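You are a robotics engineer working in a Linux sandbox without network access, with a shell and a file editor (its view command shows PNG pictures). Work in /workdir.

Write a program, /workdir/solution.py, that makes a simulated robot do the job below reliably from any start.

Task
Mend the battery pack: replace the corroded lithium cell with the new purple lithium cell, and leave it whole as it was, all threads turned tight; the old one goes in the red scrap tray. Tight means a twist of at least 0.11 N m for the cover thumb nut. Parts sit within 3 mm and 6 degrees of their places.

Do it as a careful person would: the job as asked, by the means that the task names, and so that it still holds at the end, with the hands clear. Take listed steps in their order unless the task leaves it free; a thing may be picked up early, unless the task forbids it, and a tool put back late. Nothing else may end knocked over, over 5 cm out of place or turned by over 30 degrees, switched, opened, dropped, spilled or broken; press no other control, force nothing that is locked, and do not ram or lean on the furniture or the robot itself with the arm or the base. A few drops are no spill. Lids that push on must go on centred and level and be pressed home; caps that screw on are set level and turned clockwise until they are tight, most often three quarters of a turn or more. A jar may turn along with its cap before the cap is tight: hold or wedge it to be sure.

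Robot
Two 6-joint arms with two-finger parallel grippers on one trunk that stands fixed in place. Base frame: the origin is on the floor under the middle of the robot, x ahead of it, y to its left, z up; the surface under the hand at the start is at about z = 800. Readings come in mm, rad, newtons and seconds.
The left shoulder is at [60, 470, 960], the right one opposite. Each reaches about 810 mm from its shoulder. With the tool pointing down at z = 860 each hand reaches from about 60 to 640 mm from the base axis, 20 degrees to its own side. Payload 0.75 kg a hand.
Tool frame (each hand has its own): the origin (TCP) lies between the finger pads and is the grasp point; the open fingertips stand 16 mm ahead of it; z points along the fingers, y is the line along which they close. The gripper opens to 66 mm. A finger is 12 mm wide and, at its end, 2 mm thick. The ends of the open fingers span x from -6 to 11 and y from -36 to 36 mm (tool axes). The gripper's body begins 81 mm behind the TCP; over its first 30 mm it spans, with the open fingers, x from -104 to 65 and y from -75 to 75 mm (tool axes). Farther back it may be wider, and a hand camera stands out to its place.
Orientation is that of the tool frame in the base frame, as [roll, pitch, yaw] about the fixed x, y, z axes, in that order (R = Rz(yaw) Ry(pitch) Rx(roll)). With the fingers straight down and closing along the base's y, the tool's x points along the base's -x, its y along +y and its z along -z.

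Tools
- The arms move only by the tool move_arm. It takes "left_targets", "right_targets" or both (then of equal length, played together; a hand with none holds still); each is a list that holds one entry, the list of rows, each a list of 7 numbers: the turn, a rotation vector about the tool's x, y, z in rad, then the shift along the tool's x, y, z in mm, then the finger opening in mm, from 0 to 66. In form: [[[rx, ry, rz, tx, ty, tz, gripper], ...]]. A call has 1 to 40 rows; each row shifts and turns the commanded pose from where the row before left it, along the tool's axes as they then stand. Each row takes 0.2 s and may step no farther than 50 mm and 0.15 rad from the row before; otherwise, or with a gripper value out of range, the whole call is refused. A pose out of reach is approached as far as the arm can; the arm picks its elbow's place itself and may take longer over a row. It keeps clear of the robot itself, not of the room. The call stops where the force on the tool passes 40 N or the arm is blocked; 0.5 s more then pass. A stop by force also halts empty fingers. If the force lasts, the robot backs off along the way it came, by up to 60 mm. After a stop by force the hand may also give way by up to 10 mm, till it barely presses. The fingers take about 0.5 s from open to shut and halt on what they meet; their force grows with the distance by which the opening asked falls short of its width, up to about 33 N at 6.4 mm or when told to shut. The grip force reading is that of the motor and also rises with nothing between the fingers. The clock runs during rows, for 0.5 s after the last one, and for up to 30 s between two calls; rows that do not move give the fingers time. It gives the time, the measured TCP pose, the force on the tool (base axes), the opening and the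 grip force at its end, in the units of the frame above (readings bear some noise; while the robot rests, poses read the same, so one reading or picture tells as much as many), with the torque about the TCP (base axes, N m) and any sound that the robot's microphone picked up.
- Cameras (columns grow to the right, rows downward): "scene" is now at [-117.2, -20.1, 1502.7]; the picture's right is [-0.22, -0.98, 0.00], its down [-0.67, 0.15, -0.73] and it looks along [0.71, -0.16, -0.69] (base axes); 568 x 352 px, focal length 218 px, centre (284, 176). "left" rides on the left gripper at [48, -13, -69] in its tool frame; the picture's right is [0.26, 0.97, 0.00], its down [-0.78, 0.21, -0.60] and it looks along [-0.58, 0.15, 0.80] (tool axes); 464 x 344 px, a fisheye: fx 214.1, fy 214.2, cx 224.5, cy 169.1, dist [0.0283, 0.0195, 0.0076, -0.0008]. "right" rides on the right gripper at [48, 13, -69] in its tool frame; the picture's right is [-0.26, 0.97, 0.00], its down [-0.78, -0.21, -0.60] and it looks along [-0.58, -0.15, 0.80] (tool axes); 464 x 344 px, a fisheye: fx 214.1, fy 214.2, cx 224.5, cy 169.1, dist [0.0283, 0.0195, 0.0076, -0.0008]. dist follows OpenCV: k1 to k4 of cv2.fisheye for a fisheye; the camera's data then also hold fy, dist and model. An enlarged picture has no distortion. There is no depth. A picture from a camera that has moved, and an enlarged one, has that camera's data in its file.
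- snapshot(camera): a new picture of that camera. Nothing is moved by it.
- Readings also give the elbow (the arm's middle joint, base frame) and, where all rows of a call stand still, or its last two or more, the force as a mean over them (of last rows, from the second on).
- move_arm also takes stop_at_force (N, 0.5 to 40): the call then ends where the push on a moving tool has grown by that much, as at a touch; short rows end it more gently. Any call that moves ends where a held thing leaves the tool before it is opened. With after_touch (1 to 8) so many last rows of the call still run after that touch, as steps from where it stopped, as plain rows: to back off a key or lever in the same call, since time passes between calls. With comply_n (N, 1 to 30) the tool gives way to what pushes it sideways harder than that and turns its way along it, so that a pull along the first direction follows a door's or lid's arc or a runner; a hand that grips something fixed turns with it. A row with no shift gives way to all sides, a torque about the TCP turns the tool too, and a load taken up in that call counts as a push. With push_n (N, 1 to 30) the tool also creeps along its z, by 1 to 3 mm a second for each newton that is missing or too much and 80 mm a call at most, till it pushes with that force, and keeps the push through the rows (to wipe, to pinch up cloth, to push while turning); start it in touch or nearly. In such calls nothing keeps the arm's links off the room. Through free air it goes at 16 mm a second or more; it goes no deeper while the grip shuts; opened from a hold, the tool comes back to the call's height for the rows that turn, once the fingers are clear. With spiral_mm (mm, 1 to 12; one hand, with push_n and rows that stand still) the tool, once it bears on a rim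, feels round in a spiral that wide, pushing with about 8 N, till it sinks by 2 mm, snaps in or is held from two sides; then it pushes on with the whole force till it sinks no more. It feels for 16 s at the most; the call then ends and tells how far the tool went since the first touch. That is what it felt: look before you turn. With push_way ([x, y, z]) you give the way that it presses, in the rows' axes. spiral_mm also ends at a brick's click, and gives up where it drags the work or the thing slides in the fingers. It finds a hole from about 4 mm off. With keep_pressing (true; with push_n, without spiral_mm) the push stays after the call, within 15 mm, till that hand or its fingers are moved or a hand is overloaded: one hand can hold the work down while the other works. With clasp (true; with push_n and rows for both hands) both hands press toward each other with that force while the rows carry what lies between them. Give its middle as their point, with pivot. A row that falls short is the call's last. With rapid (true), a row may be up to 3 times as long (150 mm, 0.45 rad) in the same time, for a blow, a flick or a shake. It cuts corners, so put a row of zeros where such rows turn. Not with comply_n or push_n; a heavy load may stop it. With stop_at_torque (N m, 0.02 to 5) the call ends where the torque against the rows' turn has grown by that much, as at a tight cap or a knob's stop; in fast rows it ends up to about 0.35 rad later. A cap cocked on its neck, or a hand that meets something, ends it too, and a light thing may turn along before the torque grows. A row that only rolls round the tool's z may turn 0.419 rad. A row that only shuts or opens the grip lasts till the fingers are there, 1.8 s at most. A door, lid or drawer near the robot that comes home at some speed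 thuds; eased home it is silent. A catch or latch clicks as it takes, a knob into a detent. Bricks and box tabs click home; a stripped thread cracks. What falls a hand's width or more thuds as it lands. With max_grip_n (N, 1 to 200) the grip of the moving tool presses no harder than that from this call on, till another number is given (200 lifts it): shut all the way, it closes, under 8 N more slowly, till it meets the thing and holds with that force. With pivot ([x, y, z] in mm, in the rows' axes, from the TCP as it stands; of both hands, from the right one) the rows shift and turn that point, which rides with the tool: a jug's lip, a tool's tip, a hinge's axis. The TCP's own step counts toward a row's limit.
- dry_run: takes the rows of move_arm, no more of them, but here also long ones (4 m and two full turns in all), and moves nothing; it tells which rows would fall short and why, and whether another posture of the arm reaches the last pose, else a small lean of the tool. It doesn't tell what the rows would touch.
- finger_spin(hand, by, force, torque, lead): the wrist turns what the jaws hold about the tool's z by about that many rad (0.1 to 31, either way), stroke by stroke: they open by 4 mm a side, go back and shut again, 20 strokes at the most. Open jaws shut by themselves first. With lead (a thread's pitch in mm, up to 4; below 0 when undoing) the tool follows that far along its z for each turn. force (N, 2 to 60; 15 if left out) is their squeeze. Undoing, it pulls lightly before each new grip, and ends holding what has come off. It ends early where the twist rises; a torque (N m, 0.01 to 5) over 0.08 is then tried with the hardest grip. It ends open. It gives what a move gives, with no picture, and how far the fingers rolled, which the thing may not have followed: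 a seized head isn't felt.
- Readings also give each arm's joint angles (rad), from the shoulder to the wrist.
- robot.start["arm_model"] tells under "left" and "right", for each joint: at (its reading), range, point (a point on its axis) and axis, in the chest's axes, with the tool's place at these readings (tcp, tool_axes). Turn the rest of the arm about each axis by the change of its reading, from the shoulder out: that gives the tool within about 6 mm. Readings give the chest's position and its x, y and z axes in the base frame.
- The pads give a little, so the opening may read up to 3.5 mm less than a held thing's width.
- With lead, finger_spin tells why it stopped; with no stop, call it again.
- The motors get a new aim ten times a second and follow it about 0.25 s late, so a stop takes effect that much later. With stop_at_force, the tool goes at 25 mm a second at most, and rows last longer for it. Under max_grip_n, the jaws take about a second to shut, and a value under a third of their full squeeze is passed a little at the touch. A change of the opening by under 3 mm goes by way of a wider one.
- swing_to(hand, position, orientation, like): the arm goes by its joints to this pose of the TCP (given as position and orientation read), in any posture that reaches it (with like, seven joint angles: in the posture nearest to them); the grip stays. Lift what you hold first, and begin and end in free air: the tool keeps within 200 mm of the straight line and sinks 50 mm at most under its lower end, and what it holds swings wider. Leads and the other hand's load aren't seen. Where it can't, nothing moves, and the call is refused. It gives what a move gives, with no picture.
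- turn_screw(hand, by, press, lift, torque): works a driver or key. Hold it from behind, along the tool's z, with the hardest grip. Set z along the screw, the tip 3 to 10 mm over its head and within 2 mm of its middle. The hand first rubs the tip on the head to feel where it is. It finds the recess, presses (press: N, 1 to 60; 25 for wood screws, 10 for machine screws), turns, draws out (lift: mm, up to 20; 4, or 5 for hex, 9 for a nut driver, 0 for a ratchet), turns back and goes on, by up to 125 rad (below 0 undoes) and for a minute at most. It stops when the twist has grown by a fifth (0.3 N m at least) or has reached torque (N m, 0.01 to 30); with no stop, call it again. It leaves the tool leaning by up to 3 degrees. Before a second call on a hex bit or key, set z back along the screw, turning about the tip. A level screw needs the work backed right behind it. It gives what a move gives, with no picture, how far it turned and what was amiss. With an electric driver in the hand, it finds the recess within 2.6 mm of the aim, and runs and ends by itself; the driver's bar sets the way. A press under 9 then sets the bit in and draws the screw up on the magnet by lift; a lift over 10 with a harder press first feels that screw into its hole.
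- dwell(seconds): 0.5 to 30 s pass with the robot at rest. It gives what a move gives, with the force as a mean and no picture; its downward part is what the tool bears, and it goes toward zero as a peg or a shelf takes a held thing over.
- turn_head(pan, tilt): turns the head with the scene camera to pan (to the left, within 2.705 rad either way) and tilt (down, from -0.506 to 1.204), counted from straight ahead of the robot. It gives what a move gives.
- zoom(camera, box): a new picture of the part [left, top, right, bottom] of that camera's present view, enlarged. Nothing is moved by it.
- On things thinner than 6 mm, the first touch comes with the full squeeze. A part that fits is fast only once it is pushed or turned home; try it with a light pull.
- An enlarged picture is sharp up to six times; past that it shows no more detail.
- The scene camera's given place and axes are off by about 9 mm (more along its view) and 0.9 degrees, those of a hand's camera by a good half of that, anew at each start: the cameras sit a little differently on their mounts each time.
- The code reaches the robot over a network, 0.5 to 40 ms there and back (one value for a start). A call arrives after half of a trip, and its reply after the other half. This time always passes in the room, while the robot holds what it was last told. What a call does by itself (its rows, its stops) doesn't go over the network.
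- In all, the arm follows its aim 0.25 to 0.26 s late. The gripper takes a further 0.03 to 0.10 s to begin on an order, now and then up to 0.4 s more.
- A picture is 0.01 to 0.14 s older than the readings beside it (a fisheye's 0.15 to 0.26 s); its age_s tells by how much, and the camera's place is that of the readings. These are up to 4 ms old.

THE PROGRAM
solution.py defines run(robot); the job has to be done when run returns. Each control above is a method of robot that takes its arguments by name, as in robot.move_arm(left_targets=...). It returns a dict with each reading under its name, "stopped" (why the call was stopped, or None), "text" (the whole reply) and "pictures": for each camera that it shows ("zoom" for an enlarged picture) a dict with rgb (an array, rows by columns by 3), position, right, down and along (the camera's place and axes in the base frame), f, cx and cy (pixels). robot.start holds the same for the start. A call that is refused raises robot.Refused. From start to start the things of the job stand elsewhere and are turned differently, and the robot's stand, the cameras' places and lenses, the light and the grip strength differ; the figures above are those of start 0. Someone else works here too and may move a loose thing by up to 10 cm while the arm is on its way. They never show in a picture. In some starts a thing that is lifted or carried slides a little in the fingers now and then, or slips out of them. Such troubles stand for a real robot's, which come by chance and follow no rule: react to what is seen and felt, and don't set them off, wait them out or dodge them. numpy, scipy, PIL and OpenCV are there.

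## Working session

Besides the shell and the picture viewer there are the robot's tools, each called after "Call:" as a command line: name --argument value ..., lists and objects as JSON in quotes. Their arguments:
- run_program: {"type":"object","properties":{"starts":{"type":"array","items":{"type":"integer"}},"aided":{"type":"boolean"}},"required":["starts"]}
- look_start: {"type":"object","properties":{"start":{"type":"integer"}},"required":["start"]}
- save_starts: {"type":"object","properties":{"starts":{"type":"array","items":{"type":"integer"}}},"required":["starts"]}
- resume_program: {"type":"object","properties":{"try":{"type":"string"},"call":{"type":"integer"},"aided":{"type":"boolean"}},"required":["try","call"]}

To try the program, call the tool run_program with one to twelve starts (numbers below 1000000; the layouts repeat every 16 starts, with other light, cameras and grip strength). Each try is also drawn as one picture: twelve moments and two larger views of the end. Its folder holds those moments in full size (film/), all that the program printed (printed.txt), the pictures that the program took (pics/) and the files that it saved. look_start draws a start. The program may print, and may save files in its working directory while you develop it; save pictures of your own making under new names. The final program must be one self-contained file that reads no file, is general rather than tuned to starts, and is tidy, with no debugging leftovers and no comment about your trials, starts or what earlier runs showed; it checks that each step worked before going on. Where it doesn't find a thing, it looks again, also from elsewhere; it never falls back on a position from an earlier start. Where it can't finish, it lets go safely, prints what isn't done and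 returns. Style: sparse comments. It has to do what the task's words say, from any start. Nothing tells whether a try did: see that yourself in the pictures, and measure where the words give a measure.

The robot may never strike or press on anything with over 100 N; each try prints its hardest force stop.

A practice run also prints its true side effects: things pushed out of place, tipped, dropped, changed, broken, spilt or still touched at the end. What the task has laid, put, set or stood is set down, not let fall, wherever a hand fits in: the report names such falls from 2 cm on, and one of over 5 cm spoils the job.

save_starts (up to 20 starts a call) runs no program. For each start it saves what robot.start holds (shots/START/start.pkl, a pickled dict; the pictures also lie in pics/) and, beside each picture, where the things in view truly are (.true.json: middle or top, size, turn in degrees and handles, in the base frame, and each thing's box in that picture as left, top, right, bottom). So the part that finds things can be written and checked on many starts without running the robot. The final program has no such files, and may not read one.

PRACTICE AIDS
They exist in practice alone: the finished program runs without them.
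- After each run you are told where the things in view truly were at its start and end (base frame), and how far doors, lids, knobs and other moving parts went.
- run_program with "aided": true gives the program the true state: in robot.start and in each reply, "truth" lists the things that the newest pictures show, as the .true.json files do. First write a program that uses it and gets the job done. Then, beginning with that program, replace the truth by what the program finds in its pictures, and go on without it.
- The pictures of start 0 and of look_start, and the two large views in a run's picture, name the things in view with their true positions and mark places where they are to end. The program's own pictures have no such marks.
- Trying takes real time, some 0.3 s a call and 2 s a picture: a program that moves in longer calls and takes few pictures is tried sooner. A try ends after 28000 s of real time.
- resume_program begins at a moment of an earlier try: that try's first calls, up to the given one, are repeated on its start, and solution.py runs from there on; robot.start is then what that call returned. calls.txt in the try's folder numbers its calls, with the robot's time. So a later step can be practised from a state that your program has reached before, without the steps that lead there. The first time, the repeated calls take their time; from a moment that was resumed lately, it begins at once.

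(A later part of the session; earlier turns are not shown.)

```bash
cd /workdir && cat src/g_job.py
```

```text
# ---------------------------------------------------------------- the job

NUDGES = [np.zeros(3)] * 2 + [heading(a) for a in np.array([3, 9, 1, 7, 5, 11]) * np.pi / 6]
THREAD = 5.0
LEAD = 0.75 / (2 * np.pi)
TIGHT = 0.14


class Job(Workshop):
    def __init__(self, robot):
        self.tray, self.new = Thing('the scrap tray', TRAY), Thing('the new cell', CELL)
        self.old = Thing('the corroded cell', OLD_CELL, Pose(UP * CELL_FOOT))
        self.cover = Thing('the cover', COVER, Pose(UP * COVER_FOOT))
        self.board = Thing('the contact board', BOARD, Pose(UP * BOARD_FOOT))
        self.nuts = [Thing(f'thumb nut {k + 1}', NUT, Pose([x, 0, COVER_TOP])) for k, x in enumerate((STUD, -STUD))]
        super().__init__(robot, [Thing('the pack', PACK), self.tray, self.new, self.cover, self.board, self.old,
                                 *self.nuts])
        self.arm = self.home = None
        self.undone = {nut: 0.0 for nut in self.nuts}
        self.running = []

    def steps(self):
        return [('finding the things', self.set_up),
                *[(f'taking off {nut.name}', partial(self.unscrew, nut)) for nut in self.nuts],
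                ('taking off the cover', partial(self.take_off, self.cover)),
                ('taking off the contact board', partial(self.take_off, self.board)),
                ('putting the corroded cell in the scrap tray', self.scrap),
                ('putting in the new cell', partial(self.put_on, self.new, COVER_FOOT - CELL_FOOT)),
                ('putting back the contact board', partial(self.put_on, self.board, STUD_TOP - BOARD_FOOT)),
                ('putting back the cover', partial(self.put_on, self.cover, STUD_TOP + 3 - COVER_TOP)),
                *[(f'tightening {nut.name}', partial(self.screw, nut)) for nut in self.nuts],
                ('trying thumb nut 1 again', partial(self.screw, self.nuts[0])),
                ('putting the pack back in its place', self.tidy)]

    def relocate(self, thing, pose):
        if thing is self.pack and self.home:
            studs = [[STUD, 0, 0], [-STUD, 0, 0]]
            if np.linalg.norm(pose(studs) - thing.pose(studs), axis=1).min() > 25:
                turn = UP * wrap(pose.yaw - thing.pose.yaw)
                self.home = self.home.moved(at(pose.p - thing.pose.p, 0), turn)
                log('PACK MOVED BY SOMEONE')  #dev
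        thing.pose = pose

    def mark(self, thing, fitted):
        if thing.kind is NUT and fitted and not thing.fitted:
            self.undone[thing] = THREAD / LEAD
        thing.fitted = fitted
        closed = PACK if any(nut.fitted and self.undone[nut] < 8 for nut in self.nuts) else COVERED
        self.pack.kind = closed if self.cover.fitted else BOARDED if self.board.fitted else BARE

    def set_up(self):
        self.survey()
        for thing in (self.pack, self.tray, self.new):
            thing.pose = thing.pose or next(self.scout(thing, None), None)
            if thing.pose is None:
                raise Failed(f'{thing.name} was not found')
        self.home = self.home or self.pack.pose
        room = self.bench.room(self.loose(), None)
        self.arm = max(self.arms, key=lambda arm: ((room > 40) & (arm.stretch(self.bench.GRID) < 0)).sum())
        if self.bring_near(-15):
            self.arm.calibrated = False
        self.prepare(self.arm)

    def bring_near(self, limit):
        """Carries the pack into the reach of the working arm; tells whether that was needed."""
        far = self.arm.stretch(self.pack.pose([nut.seat.p for nut in self.nuts])).max() > limit
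        if far:
            self.move(self.pack, lambda arm: self.spots(self.pack, [self.arm, arm], self.pack.pose.p))
        return far

    def find_pack(self):
        """Looks over the bench and measures the pack, which has to be within reach; gives the views of it."""
        self.survey()
        if self.bring_near(10):
            self.survey()
        views = self.sight(self.arm, self.pack)
        return self.find_pack() if self.bring_near(10) else views

    def aside(self, thing):
        """Where a part that comes off the pack is to wait."""
        _, source, grip, goal = self.plan(self.arm, thing, self.spots(thing, [self.arm], self.pack.pose.p), False)
        if goal is None:
            raise Failed(f'there is no room for {thing.name}')
        return source, grip, goal

    # the nuts

    def close_view(self, nut):
        view = self.arm.look(self.pack.pose(drum(nut.seat.p[0], 30, COVER_TOP, 100)))
        if self.arm.load:
            view.hidden |= view.shadow([view.tool(self.arm.load.grip(NUT.body * [1.3, 1.3, 1]))], 3)
        return view

    def watch_pack(self, nut):
        """Measures the pack again from close over a nut; gives the view."""
        pack, view = self.pack, self.close_view(nut)
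        pose, share = refit(view, PACK.held, pack.pose, [2, 2, 0.05, 5e-4, 5e-4, 0.15], nut.seat.p)
        log('   watch share %.2f' % share, pose.p - pack.pose.p, '%.1f' % np.degrees(pose.yaw - pack.pose.yaw))  #dev
        sketch(view, 'watch', [pose(SHELL)])  #dev
        if share < 0.72:
            raise Failed('the pack is not where it was')
        pack.pose = pose
        return view

    def watch_nut(self, view, nut):
        """Measures where the foot of the held nut is, which may have slid; gives how far it has tipped."""
        view.hidden[:] = 0
        fits = [fit([view], NUT.perched, view.tool * Pose(nut.grip.p * [1, 0, 1] + UP * slid, nut.grip.R),
                    [3, 0.15, 3, 0.001, 0.15, 0.001], (5, 2, 1, 1), UP * 11) for slid in (0, 3)]
        held, share = max(fits, key=lambda f: f[1])
        log('in hand %.2f' % share, (view.tool.inv() * held).p, nut.grip.p, 'tilt %.1f' % np.degrees(view.tool.R[:, 0] * [1, 1, 0] @ held.R[:, 2]), 'bore', sample(view.smooth[..., 0], view.pixels(held(drum(0, 1, 11)))).mean().round())  #dev
        sketch(view, 'nut', [held(p.corners) for p in NUT.perched])  #dev
        if share < 0.55:
            raise Failed(f'{nut.name} sits askew in the fingers')
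        nut.grip = Pose(view.tool.inv()(held.p), nut.grip.R)
        return held.tilt

    def on_stud(self, nut):
        """Whether the held nut has come down on its thread, as the camera sees both."""
        view = self.close_view(nut)
        pack = fit([view], PACK.held, self.pack.pose, [3, 3, 4, 5e-4, 5e-4, 0.1], about=nut.seat.p)[0]
        self.watch_nut(view, nut)
        foot, seat = view.tool(nut.grip.p), pack(nut.seat.p)
        log('nut height %.1f' % (foot[2] - seat[2]), pack.inv()(foot) - nut.seat.p)  #dev
        return foot[2] - seat[2] < THREAD + 1 and gap(foot, seat) < 4

    def round_nut(self, nut, height, roll):
        """Brings the open fingers round a nut that stands this high on its stud, and closes them."""
        arm = self.arm

        def goal():
            return arm.joints(arm.upright(self.place_of(nut)(UP * (max(height + NUT.tips, 6.0) + TIP))), roll)

        arm.asked = 28.0
        if gap(arm.pose.p, self.place_of(nut).p) > 6 or arm.pose.p[2] > BENCH + 125:
            self.travel(arm, np.r_[goal()[:5], arm.q[5]])
        else:
            arm.jaws(28)
        arm.roll_to(roll)
        self.watch_pack(nut)
        miss = arm.chain.forward(goal())[0].p - arm.pose.p
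        if np.hypot(*miss[:2]) > 0.8 or not -1.3 < miss[2] < 0.7:
            miss = arm.settle(goal())
            log('   centre', miss)  #dev
        arm.press(0)
        closed = arm.jaws(0, NUT.width)
        if arm.opening < NUT.width / 2:
            nut.pose, nut.fallen = self.place_of(nut), True
            self.mark(nut, False)
        if not closed or abs(miss[2]) > 3.5:
            raise Failed(f'the fingers did not close on {nut.name}')

    def unscrew(self, nut):
        arm = self.arm
        if not nut.fitted:
            return
        self.find_pack()
        goal = self.aside(nut)[2]
        for _ in range(12):
            self.round_nut(nut, min(THREAD, self.undone[nut] * LEAD), -arm.ROLL * arm.side)
            arm.press(9)
            arm.roll_to(arm.ROLL * arm.side)
            log('   undo', arm.pose.p, arm.opening, arm.torque[2], arm.force)  #dev
            arm.press(0)
            self.undone[nut] += 2 * arm.ROLL
            if self.undone[nut] * LEAD > THREAD + 0.4 and self.lift_nut(nut):
                return self.put(arm, goal)
        raise Failed(f'{nut.name} does not come off')

    def lift_nut(self, nut):
        """Lifts the nut, and tells whether it came away from the pack."""
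        arm = self.arm
        nut.grip, arm.load = Pose(UP * (TIP + NUT.tips), fingers_down(0)), nut
        self.mark(nut, False)
        arm.lift(14, 3)
        view, before = self.close_view(nut), self.pack.pose
        fits = [fit([view], PACK.held, before.moved(UP * z), [3, 3, 5, 0.03, 0.1, 0.03]) for z in (0, 10)]
        risen = max(fits, key=lambda f: f[1])[0](nut.seat.p)[2] - before(nut.seat.p)[2]
        log('lift nut: pack risen %.1f' % risen, np.array([f[1] for f in fits]))  #dev
        if risen < 6:
            return True
        arm.lift(-14, 3)
        nut.grip = arm.load = None
        self.mark(nut, True)
        return False

    def screw(self, nut):
        arm = self.arm
        if not nut.fitted:
            self.fetch(nut)
            self.sleeve(nut)
        else:
            self.find_pack()
        press = 11
        for _ in range(16):
            if arm.opening > NUT.width + 3:
                self.round_nut(nut, np.clip(self.undone[nut] * LEAD, 0, THREAD), arm.ROLL * arm.side)
            tight = self.run_down(nut) if self.undone[nut] > 14 else self.turn_home(nut, press)
            if arm.pose.p[2] < self.lowest_grip(nut):
                press = max(press - 1.5, 8)
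            arm.press(0)
            arm.jaws(28)
            if tight:
                self.undone[nut] = 0.0
                self.mark(nut, True)
                self.watch_pack(nut)
                return self.withdraw(arm, self.pack.top)
        raise Failed(f'{nut.name} does not turn tight')

    def lowest_grip(self, nut):
        """Below this height of the hand, its fingertips would rub on the cover."""
        return self.place_of(nut).p[2] + TIP + 1.2

    def turn_nut(self, nut, by):
        """Turns the nut clockwise, as far as the wrist allows; tells whether it could."""
        arm, before = self.arm, self.arm.read[5]
        left = before * arm.side + arm.ROLL
        if left > 0.1:
            arm.roll(min(left, by))
            self.undone[nut] -= abs(arm.read[5] - before)
        return left > 0.1

    def run_down(self, nut):
        """One stroke on the free thread, whose torque is noted."""
        self.arm.press(7)
        for _ in range(2):
            if self.turn_nut(nut, self.arm.ROLL):
                self.running.append(self.arm.twist())
        log('   run z %.1f op %.1f undone %.1f' % (self.arm.pose.p[2] - self.place_of(nut).p[2] - TIP, self.arm.opening, self.undone[nut]), np.array(self.running[-2:]))  #dev

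    def turn_home(self, nut, press):
        """One stroke in short steps; tells whether the nut is tight.

        The hand bears down on the nut, and harder if the torque stalls, so that the pack does not turn along."""
        arm, twists = self.arm, [0.0]
        free = max(0.03, np.median(self.running or [0.06]))
        wary = 6 if self.undone[nut] == 0 else 0
        out = []  #dev
        arm.press(press)
        while press < 24 and self.turn_nut(nut, 0.1 if wary > 0 else 0.35 if self.undone[nut] < 8 else 1.2):
            twist = arm.torque[2] - free
            twists.append(arm.twist() - free if wary > 0 or twist > 0.06 else twist)
            wary = 2 if twists[-1] > 0.06 else wary - 1
            out.append('%.1f:%.2f' % (self.undone[nut], twists[-1]))  #dev
            if arm.pose.p[2] < self.lowest_grip(nut):
                log('   do z %.1f op %.1f F %.0f free %.3f' % (arm.pose.p[2] - self.lowest_grip(nut) + 1.2, arm.opening, arm.force[2], free), 'slid p%d' % press, *out[-12:])  #dev
                break
            if np.mean(twists[-2:]) > TIGHT or twists[-1] > TIGHT + 0.05:
                log('   do z %.1f op %.1f F %.0f free %.3f' % (arm.pose.p[2] - self.lowest_grip(nut) + 1.2, arm.opening, arm.force[2], free), 'tight p%d' % press, *out[-12:])  #dev
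                return True
            if min(twists[-3:]) > 0.06:
                press += 2
                arm.press(press)
        else: log('   do z %.1f op %.1f F %.0f free %.3f' % (arm.pose.p[2] - self.lowest_grip(nut) + 1.2, arm.opening, arm.force[2], free), 'None p%d' % press, *out[-12:])  #dev
        return False

    def sleeve(self, nut):
        """Sets the held nut over the tip of its stud."""
        arm, outward = self.arm, np.sign(nut.seat.p[0])
        facing = Pose(R=yawed(np.pi * (outward > 0)))
        tip = at(nut.seat.p, STUD_TOP)
        pose = self.pack.pose * Pose(tip) * facing * nut.grip.inv()
        needed = wrap(pose.yaw - arm.chain.forward(arm.joints(pose, 0.0))[0].yaw) * arm.side
        facing = self.pack.pose.R @ facing.R @ yawed((np.clip(needed, -2.7, 2.7) - needed) * arm.side)

        def tool(point):
            return Pose(point, facing) * nut.grip.inv()

        def beside(height):
            return tool(self.pack.pose(at(tip - [16 * outward, 0, 0], height)))

        self.travel(arm, arm.joints(beside(STUD_TOP)))
        for nudge in NUDGES[:1] + NUDGES[:6]:
            arm.settle(beside(STUD_TOP + 3), 2.0, 2)
            view = self.watch_pack(nut)
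            if self.watch_nut(view, nut) > 0.07:
                arm.sink(arm.joints(beside(COVER_TOP - 8)))  # pressing it on the cover levels it
                continue
            expected = self.pack.pose * Pose(tip)
            stud, share = fit([view], [STUD_PART], expected, [1, 1, 0.1, 1e-4, 1e-4, 1e-4], (2, 1.2, 0.8))
            log('stud %.2f' % share, (expected.inv() * stud).p, 'nudge', nudge, view.tool.R.T @ nudge)  #dev
            sketch(view, 'sleeve', [stud(STUD_PART.corners)])  #dev
            entry = tool((stud if share > 0.4 else expected).p + nudge - 0.4 * arm.outward(expected.p))
            if self.peck(entry, 0.3, 2.3):
                if self.on_stud(nut):
                    nut.grip = arm.load = None
                    return self.mark(nut, True)
                arm.lift(16, 4)
        raise Failed(f'{nut.name} does not go on its stud')

    # cover, board and cells

    def peck(self, entry, tolerance, enough):
        """Lowers the load from just above the pose where it has to enter; tells whether it went in."""
        arm = self.arm
        above = entry.moved(UP * 2)
        miss = arm.settle(above, tolerance, 5)
        if miss[2] > -2:
            arm.sink(arm.joints(entry.moved(-UP * 7)))
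        depth = entry.p[2] - arm.pose.p[2]
        log('   peck miss', miss, 'depth %.1f' % depth, 'drift', (arm.pose.p - entry.p)[:2])  #dev
        if depth < enough:
            arm.swing(arm.order(arm.joints(entry.moved(UP * 8))))
        return depth >= enough

    def lift_out(self, thing, source, grip):
        arm = self.arm
        self.grasp(arm, thing, source, grip)
        self.mark(thing, False)
        clear = COVER_FOOT if thing is self.old else STUD_TOP
        arm.lift(clear + 8 - thing.seat.p[2], 5)

    def take_off(self, thing):
        if thing.fitted:
            self.find_pack()
            source, grip, goal = self.aside(thing)
            self.lift_out(thing, source, grip)
            self.put(self.arm, goal)

    def find_corroded(self, views):
        """The place in the pack of the one cell whose top is not purple."""
        shares = []
        for x in (PITCH, 0.0, -PITCH):
            ring = self.pack.pose(drum(x, 7.2, CELL_FOOT + 64))
            seen = [(sample(purple(v), v.pixels(ring), 0), sample(v.hidden, v.pixels(ring), 0) == 0) for v in views]
            shares.append((sum((a & b).sum() for a, b in seen) / max(1, sum(b.sum() for _, b in seen)), x))
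        log('purple', shares)  #dev
        (least, x), (second, _), _ = sorted(shares)
        if least > 0.35 or second < 0.5:
            raise Failed('the corroded cell cannot be told from the others')
        return Pose([x, 0, CELL_FOOT])

    def tray_places(self):
        floor = spins(Pose(at(self.tray.pose.p, BENCH + 4)))
        if self.place_of(self.old).lying:
            floor = [pose * OLD_CELL.toppled for pose in spins(Pose(floor[0].p, self.tray.pose.R), 2)]
        return [(pose, 0.0) for pose in floor]

    def scrapped(self):
        old = self.old
        return not old.fitted and (np.abs(self.tray.pose.inv()(old.middle)) < [42, 35, 45]).all()

    def scrap(self):
        old = self.old
        if old.fitted:
            old.seat = self.new.seat = self.find_corroded(self.find_pack())
            cost, source, grip, goal = self.plan(self.arm, old, self.tray_places(), False)
            if cost > 100:
                nearest = min(self.arms, key=lambda arm: arm.stretch(self.tray.pose.p))
                spots = self.spots(old, [self.arm, nearest], self.tray.pose.p)
                cost, source, grip, goal = self.plan(self.arm, old, spots, False)
            if goal is None:
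                raise Failed(f'there is no room for {old.name}')
            self.lift_out(old, source, grip)
            self.put(self.arm, goal)
        self.survey()
        arm = self.nearest(self.tray.pose.p) if self.scrapped() else self.move(old, lambda _: self.tray_places())
        self.prepare(arm)
        self.sight(arm, self.tray)
        self.sight(arm, old)
        if not self.scrapped():
            raise Failed(f'{old.name} is not in the tray')

    def fetch(self, thing):
        """Takes a part from the bench into the working hand, having measured the pack."""
        arm = self.arm
        if arm.stretch(thing.pose.p) > 0:
            self.survey()
            self.move(thing, lambda carrier: self.spots(thing, [arm, carrier], thing.pose.p))
        self.find_pack()
        self.sight(arm, thing)
        if not self.stands(thing):
            thing.fallen = True
            raise Failed(f'{thing.name} has fallen over')
        seats = spins(self.pack.pose * thing.seat, 16 if thing.kind is NUT else 2 if thing.kind.round else 1)
        cost, source, grip, goal = self.plan(arm, thing, [(seat, 0.0) for seat in seats], False)
        if cost > 200:
            self.move(thing, lambda carrier: self.spots(thing, [arm, carrier], thing.pose.p))
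            raise Failed(f'{thing.name} was not where the hand could take it')
        self.grasp(arm, thing, source, grip)
        arm.lift(12, 4)
        return self.pack.pose.inv() * goal

    def check_pack(self):
        """Measures the pack again from beside it, past the load."""
        arm, pack = self.arm, self.pack
        view = arm.look(pack.pose(pack.kind.body), 25)
        view.hidden |= view.shadow([view.tool(arm.load.grip(arm.load.kind.body))], 3)
        pose, share = refit(view, pack.kind.parts, pack.pose, [3, 3, 0.05, 5e-4, 5e-4, 0.05])
        log('check pack %.2f' % share, pose.p - pack.pose.p, '%.1f' % np.degrees(pose.yaw - pack.pose.yaw))  #dev
        sketch(view, 'check', [pose(p.corners) for p in pack.kind.parts])  #dev
        if share < 0.55:
            raise Failed('the pack is not where it was')
        pack.pose = pose

    def put_on(self, thing, travel):
        """Fits a part that has to be lined up this far above its seat."""
        arm, pack = self.arm, self.pack
        if thing.fitted:
            return
        seat = self.fetch(thing)

        def tool(shift):
            return pack.pose * seat.moved(shift) * thing.grip.inv()

        aside = (seat * thing.grip.inv()).R[:, 1] * arm.side * (thing.kind.size[1] + 18)
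        for nudge in NUDGES:
            high = aside + UP * (STUD_TOP + 14 - seat.p[2])
            self.travel(arm, arm.joints(tool(high if arm.reach(tool(high)) is not None else high - 2.7 * aside)), True)
            self.regard(arm)
            self.check_pack()
            self.travel(arm, arm.joints(tool([0, 0, 0])))
            arm.glide(tool(UP * (travel + 10)), 5)
            if self.peck(tool(nudge * 1.3 + UP * travel), 0.4, 3.5):
                break
        else:
            raise Failed(f'{thing.name} does not go into its place')
        sunk = (arm.pose * thing.grip).p[2] - (pack.pose * seat).p[2]
        arm.lift(-sunk - 9, 3)
        proud = (arm.pose * thing.grip).p[2] - (pack.pose * seat).p[2]
        log('seated', thing.name, 'proud %.1f' % proud)  #dev
        if proud > 3:
            raise Failed(f'{thing.name} does not go home')
        self.release(arm)
        self.mark(thing, True)
        self.withdraw(arm, BENCH + STUD_TOP)

    def tidy(self):
        self.survey()
        if not self.scrapped():
            self.scrap()
        arm = self.nearest(self.pack.pose.p)
        self.prepare(arm)
        self.sight(arm, self.pack)
        if gap(self.pack.pose.p, self.home.p) > 25 or abs(wrap(self.pack.pose.yaw - self.home.yaw)) > 0.3:
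            self.sight(self.move(self.pack, lambda arm: [(level(self.home), 0.0)]), self.pack)
            if gap(self.pack.pose.p, self.home.p) > 35:
                raise Failed('the pack is not back in its place')
        self.survey()

    # trouble

    def stands(self, thing):
        return not (thing.pose.lying or self.support(thing, thing.pose))

    def pick_up(self, thing):
        """Finds a thing that has fallen and, unless it has come to rest where it belongs, stands it on the bench."""
        self.survey()
        arm = self.nearest(thing.pose.p)
        self.prepare(arm)
        if thing.seat and gap(thing.pose.p, self.pack.pose.p) < 80:
            self.sight(arm, thing)
            pose = self.pack.pose.inv() * thing.pose
            log('recover', thing.name, 'in pack', P(pose))  #dev
            if gap(pose.p, thing.seat.p) < 3.5 and pose.p[2] - thing.seat.p[2] < (10 if thing.kind is NUT else 3.5):
                self.mark(thing, True)
        else:
            self.sight(arm, thing)
        for _ in range(3):
            if thing.fitted or self.stands(thing) or thing is self.old and not self.support(thing, thing.pose):
                thing.fallen = False
                return
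            self.sight(self.move(thing, lambda carrier: self.spots(thing, [self.arm, carrier], thing.pose.p)), thing)
        raise Failed(f'{thing.name} could not be stood up')

    def let_go(self):
        """Stands down what a hand still holds, and lifts the hands clear."""
        for arm in self.arms:
            thing = arm.load
            if thing and arm.opening > thing.kind.width - 5:
                held = arm.pose * thing.grip
                goals = [(cost + 10 * np.linalg.norm(rotvec(pose.R @ held.R.T)), pose)
                         for pose, cost in self.spots(thing, [arm], held.p)
                         if arm.reach(pose * thing.grip.inv()) is not None]
                self.put(arm, min(goals, key=lambda goal: goal[0], default=(0, level(thing.pose or held)))[1])
            elif thing:
                thing.pose, thing.fallen = level(arm.pose * thing.grip), True
                arm.load = thing.grip = None
            if arm.pose.p[2] < BENCH + 130:
                arm.press(0)
                arm.jaws(min(66.0, max(arm.opening + 12, 30.0)))
                arm.lift(BENCH + 130 - arm.pose.p[2], 10)

    def attempt(self, name, action):
        """Runs an action; tells whether it worked."""
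        try:
            action()
        except Exception as trouble:
            print(f'{name}: {trouble}')
            log('TROUBLE', name, trouble, '' if isinstance(trouble, Failed) else traceback.format_exc())  #dev
            return False
        return True

    def recover(self):
        self.let_go()
        for thing in self.things:
            if thing.fallen:
                self.pick_up(thing)

    def do(self, first=0):
        steps = self.steps()
        for k, (name, action) in list(enumerate(steps))[first:]:
            checkpoint(self, k)  #dev
            log('==', name)  #dev
            if not any((not tries or self.attempt(name, self.recover)) and self.attempt(name, action)
                       for tries in range(6)):
                if any(self.attempt('letting go', self.let_go) for _ in range(3)):
                    self.attempt('parking', self.survey)
                print('not done:', ', '.join(name for name, _ in steps[k:]))
                return
        print('done')


def run(robot):
    Job(robot).do()
```

```bash
cd /workdir && cat src/f_shop.py
```

```text
# ---------------------------------------------------------------- finding and moving things

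def level(pose):
    """The pose of a thing that has been stood on the bench."""
    return Pose(at(pose.p, BENCH), yawed(pose.yaw))


def spins(pose, count=16):
    return [pose * Pose(R=yawed(2 * np.pi * k / count)) for k in range(count)]


class Workshop:
    """Both arms, the loose things and the means to find and move these."""

    def __init__(self, robot, things):
        self.robot, self.things = robot, things
        self.arms = [Arm(robot, 'left'), Arm(robot, 'right')]
        self.pack = things[0]
        self.bench = self.frame = None

    def loose(self, *but):
        return [t for t in self.things if t.pose and not (t.fitted or t.grip or t in but)]

    def place_of(self, thing):
        return self.pack.pose * thing.seat if thing.fitted else thing.pose

    # finding

    def park(self, arm):
        rest = Pose([240, arm.side * 400, 1050], fingers_down(0))
        if np.linalg.norm(arm.pose.p - rest.p) < 50:
            return
        if self.bench:
            self.travel(arm, arm.joints(rest), keep_height=True)
        else:
            arm.lift(max(1.0, 1000 - arm.pose.p[2]))
            arm.glide(rest, 40)

    def overview(self):
        if self.frame is None:
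            self.robot.turn_head(pan=0.0, tilt=0.9)
            wide = View(self.robot.snapshot(camera='scene')['pictures']['scene'])
            self.frame = wide.box(block(440, 800, BENCH, BENCH + 100) + [420, 30, 0]).tolist()
        return View(self.robot.zoom(camera='scene', box=self.frame)['pictures']['zoom'])

    def survey(self):
        """Looks over the bench with the scene camera, for things that have moved and for clear places."""
        for arm in self.arms:
            self.park(arm)
        view = self.overview()
        bench = Bench(view, [])
        for thing in self.things:
            if thing.fitted or thing.fallen or thing.pose and self.shows(view, thing, 14):
                continue
            if thing.pose is None or bench.clear[bench.footprint(thing)].mean() > 0.5:
                for pose in self.seek([view], thing, thing.pose, 0.4)[:1]:
                    self.relocate(thing, pose)
        self.bench = Bench(view, self.loose(), self.bench)
        log('survey', *['%s %s' % (t.name, P(t.pose)) for t in self.loose()])  #dev
        sketch(view, 'survey', [t.pose(t.kind.hull) for t in self.loose()])  #dev
        return view

    def shows(self, view, thing, radius):
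        """Where the view shows the thing near its known place, or None."""
        kind = thing.kind
        swing = 0.0 if kind.round and not thing.pose.lying else 0.25
        pose, score = search(view, kind.colour(view), kind.hull, thing.pose, radius, swing, 3.0)
        log('   shows', thing.name, round(score, 2), pose.p - thing.pose.p)  #dev
        return pose if score > 0.3 else None

    def support(self, thing, pose):
        """The pack or the loose cover, where a part at this pose rests on one of them."""
        for base in self.loose(thing):
            x, y, z = base.pose.inv()(pose(UP * thing.kind.size[2] / 2))
            if thing.seat and (base is self.pack or base.kind is COVER) and abs(x) < 70 and abs(y) < 32 and z > 30:
                return base
        return None

    def outlines(self, thing, pose):
        kind = thing.kind
        return kind.lying if pose.lying else kind.perched if self.support(thing, pose) else kind.parts

    def match_up(self, views, thing, pose):
        """The best fit of a thing's outlines near this pose, and the share of them that match."""
        kind, parts, perched = thing.kind, self.outlines(thing, pose), self.support(thing, pose)
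        rise, tilt = (6, 0.003 if kind.round else 0.1) if perched else (2, 0.003)
        if not (pose.lying or perched):
            pose = Pose(pose.p, yawed(pose.yaw))
        spread = np.array([[5, 5, rise], [tilt, tilt, 0.1]]) @ pose.R ** 2
        return fit(views, parts, pose, spread.ravel(), about=UP * kind.size[2] / 2 * pose.lying)

    def seek(self, views, thing, last, least, anyhow=False):
        """Where the views may show a thing, the likeliest first; 'anyhow' includes lying and perched."""
        kind, found = thing.kind, []
        start, radius = (level(last), 240) if last else (Pose([400, 0, BENCH]), 340)
        others = [t.pose(t.kind.body) for t in self.loose(thing) if t is not self.pack and t.kind is not TRAY]
        pack = [self.pack.pose(self.pack.kind.body)] if self.pack in self.loose(thing) else []
        starts = [(start, radius, others + pack)]
        if anyhow and thing.seat:
            alike = [self.place_of(t)(kind.body) for t in self.things if t.kind is kind and t.fitted]
            alike += [self.pack.pose(cell) for cell in CELLS if kind is CELL and gap(cell.mean(0), thing.seat.p) > 9]
            top = COVER_FOOT if kind.size[2] > 60 else thing.seat.p[2] + 10 * (kind is not NUT)
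            starts.append((Pose(self.pack.pose(UP * top), start.R), 72, others + alike))
            starts += [(Pose(at(t.pose.p, t.top), start.R), 72, pack) for t in self.loose(thing) if t.kind is COVER]
        if anyhow and kind.round:
            starts += [(pose * kind.toppled, radius, hidden) for pose, radius, hidden in starts]
        for view in map(copy.copy, views):
            fingers = view.hidden
            for pose, radius, hidden in starts:
                view.hidden = fingers | view.shadow(hidden)
                swing = 0.0 if kind.round and not pose.lying else np.pi / 2
                pose, score = search(view, kind.colour(view) & (view.hidden == 0), kind.hull, pose, radius, swing,
                                     allowed=last and self.bench.open)
                if score > least and bool(self.support(thing, pose)) == (pose.p[2] > BENCH + 30):
                    pose, share = self.match_up([view], thing, pose)
                    found.append((score + share / 2, pose))
                    log('   seek', thing.name, '%.2f %.2f' % (score, share), P(pose))  #dev
        return [pose for _, pose in sorted(found, key=lambda f: -f[0])]

    def relocate(self, thing, pose):
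        thing.pose = pose

    def calibrate(self, arm, thing):
        """Calibrates an arm at a thing, and places it so that it finds the thing where the scene camera does."""
        kind, views = thing.kind, []
        middle = thing.middle
        out = arm.outward(middle)
        aside = np.cross(UP, out)
        arm.asked = 45.0
        for shift, distance, rolls in ((-15 * out, 125, (2.4, 0.8, -0.8, -2.4)), (-60 * out, 105, (-1.0, 1.0)),
                                       (55 * aside - 25 * out, 110, (0.0,)), (-55 * aside - 25 * out, 110, (0.0,))):
            height = max(0.0, BENCH + 50 - middle[2])
            self.travel(arm, arm.joints(arm.facing(middle + shift + UP * height, distance), arm.read[5]), True)
            for roll in rolls:
                arm.roll_to(roll)
                tips = [arm.pose(finger(side, arm.opening, 20)) for side in (1, -1)]
                views.append(arm.look(np.vstack([thing.pose(kind.body * [1.15, 1.4, 1]), *tips])))
        before, pose = thing.pose, arm.calibrate(views, kind, thing.pose)
        after = self.shows(self.survey(), thing, 60) or before
        shift = min((at(seen.p, BENCH) - pose.p for seen in (before, after)), key=np.linalg.norm)
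        arm.chain = arm.chain.shifted(shift)
        self.relocate(thing, pose.moved(shift))
        log('calibrated', arm.hand, P(thing.pose), np.degrees(arm.offsets), arm.last_fit[0][6:9], arm.chain.shoulder, 'share %.2f' % ((abs(arm.last_fit[1]) < 1).sum() / sum(t.expected for t in arm.last_fit[2] + arm.last_fit[3])))  #dev

    def make_way(self, arm):
        for other in self.arms:
            if other is not arm:
                self.park(other)

    def nearest(self, place):
        return min(self.arms, key=lambda arm: max(0.0, arm.stretch(place)) + arm.handicap)

    def prepare(self, arm):
        """Clears the way for an arm and calibrates it if that is still to do."""
        self.make_way(arm)
        if not arm.calibrated:
            marks = [t for t in self.loose() if t.kind in (PACK, COVERED, TRAY, COVER) and not t.fallen]
            marks.sort(key=lambda t: max(0.0, arm.stretch(t.pose.p)) + 30 * (t.kind is TRAY))
            self.calibrate(arm, marks[arm.failures // 2 % len(marks)])

    def both_sides(self, arm, middle, yaw=None, points=None):
        """Two views of a place with the hand's camera, from opposite sides and across 'yaw'."""
        self.make_way(arm)
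        stance = arm.facing(middle, max(100.0, BENCH + 140 - middle[2]))
        across = 0.0 if yaw is None else wrap(stance.yaw - yaw, np.pi) * arm.side
        rolls = np.clip(wrap(np.array([1, -1]) * np.pi / 2 - across), -2.8, 2.8)
        arm.asked = 66.0
        self.travel(arm, arm.joints(stance, arm.read[5]), True)
        views = []
        for roll in sorted(rolls, key=lambda roll: abs(roll - arm.read[5])):
            arm.roll_to(roll)
            views.append(arm.look(points, 20))
        return views

    def scout(self, thing, last):
        """Looks for a thing from one place after another, and yields where it may be."""
        places = [np.array([400, y, BENCH]) for y in (50, -150, 250, 430)]
        if last:
            places = [at(last.p, BENCH), None] + sorted(places, key=lambda place: gap(place, last.p))[:2]
        for place in places:
            if place is None:
                views = [self.survey()]
            elif min(arm.stretch(place) for arm in self.arms) < 60:
                views = self.both_sides(self.nearest(place), place + UP * 100)
            else:
                continue
            tried = []
            for pose in self.seek(views, thing, last, 0.25, bool(last)):
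                if len(tried) < 3 and all(gap(pose.p, p.p) > 8 or pose.lying != p.lying for p in tried):
                    tried.append(pose)
                    yield pose

    def sight(self, arm, thing):
        """Measures a thing's pose with the hand's camera, looking for it if need be; gives the views."""
        kind, last = thing.kind, thing.pose
        seat = [self.pack.pose * thing.seat] if thing.fallen and thing.seat else []
        for guess in chain([pose for pose in seat if gap(pose.p, last.p) < 30], [last], self.scout(thing, last)):
            self.relocate(thing, guess)
            views = self.both_sides(arm, thing.middle, None if kind.round else guess.yaw, guess(kind.body))
            poses = [guess] + [self.shows(view, thing, 24) for view in views]
            fits = [self.match_up(views, thing, pose) for pose in poses if pose]
            pose, share = max(fits, key=lambda f: f[1])
            if share < 0.8 and not kind.round:
                fits += [self.match_up(views, thing, pose * Pose([x, 0, 0])) for x in (-24, -12, 12, 24)]
            if kind is NUT and pose.lying:
                middle = Pose(pose(UP * NUT.size[2] / 2))
                fits += [self.match_up(views, thing, turn * middle.inv() * pose) for turn in spins(middle, 12)]
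            pose, share = max(fits, key=lambda f: f[1])
            log('sight', arm.hand, thing.name, P(pose), 'share', np.array([f[1] for f in fits]), 'moved', pose.p - thing.pose.p)  #dev
            for v in views: sketch(v, 'sight', [pose(p.corners) for p in kind.parts])  #dev
            self.relocate(thing, pose if share > 0.62 else last)
            if share > 0.62:
                if kind is CELL and pose.lying:
                    self.find_plus(arm, thing)
                return views
        raise Failed(f'{thing.name} was not found')

    def find_plus(self, arm, cell):
        """Takes for the top of a lying cell the end where the wrap reaches round the rim."""
        axis, shares = cell.pose.R[:, 2], []
        for height, way in ((1, -1), (63, 1)):
            face = cell.pose(np.vstack([drum(0, radius, height) for radius in (5, 7)]))
            views = self.both_sides(arm, face.mean(0) + 45 * way * axis, np.arctan2(axis[0], -axis[1]), face)
            view = max(views, key=lambda view: way * view.eye.p @ axis)
            shares.append(sample(purple(view), view.pixels(face[face[:, 2] < cell.middle[2]]), 0).mean())
            sketch(view, 'ends', [face])  #dev
        log('ends', shares)  #dev
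        if shares[0] > shares[1]:
            cell.pose = cell.pose * Pose(UP * CELL.size[2], rot([np.pi, 0, 0]))

    def regard(self, arm):
        """Measures how the held thing sits in the fingers."""
        thing = arm.load
        view = arm.look((arm.pose * thing.grip)(thing.kind.body), 22)
        if thing.kind.round:
            view.hidden[:] = 0
        fits, held = [], view.tool * thing.grip
        for slid in (0, 0.12, 0.24):
            for way in (-UP, view.tool.R[:, 2]):
                if not fits or slid and max(share for _, share in fits) < 0.85:
                    fits.append(fit([view], thing.kind.held, held.moved(way * slid * thing.kind.size[2]),
                                    [3, 1, 3, 0.02, 0.1, 0.02], (9, 5, 2.5, 1.2) if slid else (4, 2.5, 1.5, 1.2)))
        pose, share = max(fits, key=lambda f: f[1])
        grip = view.tool.inv() * pose  #dev
        log('regard', thing.name, 'share %.2f' % share, (thing.grip.inv() * grip).p, np.degrees(rotvec((thing.grip.inv() * grip).R)), 'grip', grip.p)  #dev
        sketch(view, 'regard', [pose(p.corners) for p in thing.kind.held])  #dev
        if share > 0.5:
            thing.grip = view.tool.inv() * pose

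    # planning

    def spots(self, thing, arms, near):
        """Clear places for a thing, with their costs. It is within the upright reach of the first arm there."""
        bench, kind = self.bench, thing.kind
        room = bench.room(self.loose(thing), thing)
        if thing is not self.pack:
            room = np.minimum(room, cv2.distanceTransform(~bench.footprint(self.pack) * np.uint8(1),
                                                          cv2.DIST_L2, 5) * bench.STEP - 30)
        yaws = [0.0] if kind.round else np.arange(6) * np.pi / 6
        goals = []
        for yaw in [thing.pose.yaw] if thing is self.pack else yaws:
            along = [bench.GRID + heading(yaw)[:2] * (kind.size[0] - kind.size[1]) * k for k in (-0.6, 0, 0.6)]
            space = np.min([bench.read(room, points) for points in along], axis=0) - kind.size[1] / 2
            stretch = np.max([arms[0].stretch(points) for points in along], axis=0) + 45 * (thing is self.pack)
            cost = (np.maximum(55 - space, 0) ** 2 / 20 + np.linalg.norm(bench.GRID - near[:2], axis=-1) / 10
                    + np.maximum(arms[-1].stretch(bench.GRID), 0) / 4)
            cost[(space < 14) | (stretch > 0) | (arms[0].stretch(bench.GRID) < -300)] = np.inf
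            for _ in range(3 if kind.round or thing is self.pack else 1):
                best = np.unravel_index(cost.argmin(), cost.shape)
                if cost[best] < np.inf:
                    place = Pose(at(bench.GRID[best], BENCH), yawed(yaw))
                    turns = 16 if kind.round else 1 if thing is self.pack else 2
                    goals += [(pose, cost[best]) for pose in spins(place, turns)]
                    cost[np.linalg.norm(bench.GRID - bench.GRID[best], axis=-1) < 45] = np.inf
        if thing.pose and thing.pose.lying and not thing.fitted:
            rocked = [Pose(UP * 5, rot([0, angle, 0])) for angle in (0.6, -0.6)] if kind is NUT else [Pose()]
            return ([(pose * way, cost) for pose, cost in goals for way in rocked]
                    + [(pose * kind.toppled, cost + 200 + 60 * pose.R[:, 0] @ arms[0].outward(pose.p))
                       for pose, cost in goals])
        return goals

    def grip(self, kind, lean, flip):
        """The hand's pose in the frame of the thing that it holds."""
        pad = np.array([0.0 if kind is NUT else 2.5, 0, TIP - 6])
        return Pose(UP * (kind.tips + 6), fingers_down(flip) @ rot([0, lean, 0])) * Pose(-pad)

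    def plan(self, arm, thing, goals, lean=True):
        """The cheapest way for this arm to take a thing to one of the goals: cost, its pose, the grip, the goal."""
        kind, place = thing.kind, self.place_of(thing)
        perched = not thing.fitted and self.support(thing, place)
        ignored = thing, perched, None if lean else self.pack
        maps = [(self.bench.heights(self.loose(*ignored), margin), self.bench.heights(self.loose(), margin), weight)
                for margin, weight in ((4, 10.0), (16, 1.0), (28, 0.2))]
        fingers, body = hand_points(kind.width + 20)

        def effort(tool, source):
            q = arm.reach(tool)
            if q is None or arm.reach(Pose(at(tool.p, max(tool.p[2] + 30, BENCH + 125)), tool.R)) is None:
                return np.inf
            cost = 2 * abs(q[5]) + 20 * max(0.0, abs(q[5]) - 2.5) + 10 * abs(q[3]) + 20 * (np.pi - tool.tilt)
            for others, everything, weight in maps:
                for points, grid in ((tool(fingers), others), (tool(body) - UP * 6, everything if source else others)):
                    cost += weight * max(0.0, (self.bench.read(grid, points) - points[:, 2]).max())
            return cost

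        if not kind.round:
            sources = [place]
        elif perched and not place.lying:
            stud = min(self.pack.pose([[STUD, 0, 0], [-STUD, 0, 0]]), key=lambda p: gap(p, place.p)) - place.p
            sources = spins(Pose(place.p, yawed(np.arctan2(stud[1], stud[0]))), 2)
        else:
            sources = spins(place, 2 if place.lying or thing.fitted and kind is not NUT else 16)
        leans = [1.57, 1.05, 0.85] if place.lying else [0, 0.3, 0.55, 0.8, 1.05] if lean and not perched else [0]
        best = np.inf, None, None, None
        for angle in sorted({sign * angle for angle in leans for sign in (-1, 1)}, key=abs):
            for flip in [0] if kind.round else [0, np.pi]:
                grip = self.grip(kind, angle, flip)
                taking, source = min(((effort(pose * grip, True), pose) for pose in sources), key=lambda e: e[0])
                if taking + 20 * abs(angle) * (not place.lying) >= best[0]:
                    continue
                giving, goal = min(((effort(pose * grip, False) + cost, pose) for pose, cost in goals),
                                   key=lambda e: e[0], default=(np.inf, None))
                if taking + giving < best[0]:
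                    best = taking + giving, source, grip, goal
        return best

    # moving

    def travel(self, arm, q, keep_height=False):
        """Goes over all that is in the way to above the pose of these joint angles, with a load as low as may be."""
        points = np.vstack(hand_points(max(arm.opening, arm.asked)))
        if arm.load:
            points = np.vstack([points, arm.load.grip(arm.load.kind.points)])
        grid = self.bench.heights(self.loose(), 14)
        grid = grid + (grid > BENCH) * arm.load.kind.size[2] / 12 if arm.load else np.maximum(grid, BENCH + 90)
        line = arm.line(q, 16 if arm.load else 30)
        needed = [pose.p[2] + (self.bench.read(grid, pose(points)) - pose(points)[:, 2]).max() + 14 for pose, _ in line]
        if keep_height:
            needed = np.maximum(needed, [pose.p[2] for pose, _ in line])
        heights = maximum_filter1d(needed, 3)
        for k in range(1, len(line)):
            heights[k] = max(heights[k], heights[k - 1] - 20)
        for k in range(len(line) - 1, 0, -1):
            heights[k - 1] = max(heights[k - 1], heights[k] - 20)
        if heights[0] > arm.pose.p[2] + 2:
            arm.lift(heights[0] - arm.pose.p[2], 16)
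        arm.go([(Pose(at(pose.p, z), pose.R), roll) for (pose, roll), z in zip(line[1:], heights[1:])])
        if arm.stopped:
            raise Failed('the arm met something on its way')

    def confirm(self, arm, thing):
        """A last look from close by at a thing that has been measured."""
        view = arm.look(thing.pose(thing.kind.body), 20)
        pose, share = refit(view, self.outlines(thing, thing.pose), thing.pose, [3, 3, 1, 0.003, 0.003, 0.03])
        log('confirm', thing.name, '%.2f' % share, pose.p - thing.pose.p)  #dev
        sketch(view, 'confirm', [pose(p.corners) for p in thing.kind.parts])  #dev
        measured_twice = thing.doubted and gap(thing.doubted.p, thing.pose.p) < 3
        if (share < 0.5 or gap(pose.p, thing.pose.p) > 4) and not measured_twice:
            thing.doubted = thing.pose
            raise Failed(f'{thing.name} is not where it was')

    def grasp(self, arm, thing, source, grip):
        tool, whole = source * grip, self.pack if thing.fitted else thing
        lowest = tool(hand_points(0)[0])[:, 2].min()
        tool = tool.moved(UP * max(0.0, whole.pose(whole.kind.body)[:, 2].min() + 1.5 - lowest))
        q = arm.joints(tool)
        arm.asked = min(66.0, thing.kind.width + 20)
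        self.travel(arm, q)
        arm.glide(tool.moved(UP * max(10.0, whole.top + 8 - lowest)), 16)
        self.confirm(arm, whole)
        arm.glide(tool.moved(UP * 10), 8)
        blocked = arm.pose.p[2] > tool.p[2] + 17
        miss = tool.p - arm.pose.p if blocked else arm.settle(q, 0.5 if thing.kind is NUT else 0.8, 4)
        log('grasp', thing.name, 'miss', miss, 'q', q, 'lean %.2f' % (np.pi - tool.tilt))  #dev
        if np.linalg.norm(miss) > 3.5:
            arm.lift(10)
            raise Failed(f'the fingers did not get round {thing.name}')
        self.hold(arm, thing, source)

    def hold(self, arm, thing, pose):
        arm.press(0)
        if not arm.jaws(0, thing.kind.width):
            raise Failed(f'the fingers did not close on {thing.name}')
        grip = arm.pose.inv() * pose
        squared = Pose(R=rot(np.cross(grip.R[:, 1], [0, np.sign(grip.R[1, 1]), 0])))
        thing.grip = Pose(grip.p * [1, 0, 1], squared.R @ grip.R)
        arm.load = thing

    def release(self, arm):
        thing = arm.load
        thing.pose = arm.pose * thing.grip
        arm.load = thing.grip = None
        arm.press(0)
        arm.jaws(min(66.0, thing.kind.width + 18))

    def put(self, arm, goal):
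        """Stands the held thing at the goal."""
        thing = arm.load
        self.travel(arm, arm.joints(goal * thing.grip.inv()))
        self.regard(arm)
        tool = goal * thing.grip.inv()
        arm.glide(tool.moved(UP * 8), 10)
        unloaded = arm.force[2]
        for z in (2, -1, -3.5, -6):
            arm.glide(tool.moved(UP * z), 3)
            if arm.force[2] > max(unloaded, 0) + 14:
                break
        height = (arm.pose * thing.grip).p[2] - goal.p[2]
        log('put', thing.name, P(goal), 'z', z, 'F %.0f %.0f' % (unloaded, arm.force[2]), 'height %.1f' % height)  #dev
        if height > 6:
            self.bench.clear &= np.linalg.norm(self.bench.GRID - goal.p[:2], axis=-1) > 25
            raise Failed(f'{thing.name} met something where it was to stand')
        self.release(arm)
        thing.pose = Pose(at(thing.pose.p, goal.p[2]), goal.R if goal.lying else yawed(thing.pose.yaw))
        self.withdraw(arm, thing.top)

    def withdraw(self, arm, top):
        """Lifts the open fingers clear of what reaches up to this height."""
        arm.lift(max(20.0, top + TIP + 12 - arm.pose.p[2]), 10)

    def move(self, thing, goals):
        """Takes a loose thing to one of the places that goals(arm) gives, with the arm that does it best."""
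        costs = [self.plan(arm, thing, goals(arm))[0] + arm.handicap for arm in self.arms]
        log('move', thing.name, np.array(costs))  #dev
        if min(costs) > 400:
            raise Failed(f'neither hand can move {thing.name}')
        arm = self.arms[int(np.argmin(costs))]
        self.prepare(arm)
        self.sight(arm, thing)
        cost, source, grip, goal = self.plan(arm, thing, goals(arm))
        if cost > 400:
            raise Failed(f'{thing.name} is not where the hand can take it')
        self.grasp(arm, thing, source, grip)
        arm.lift(12, 4)
        self.put(arm, goal)
        return arm
```

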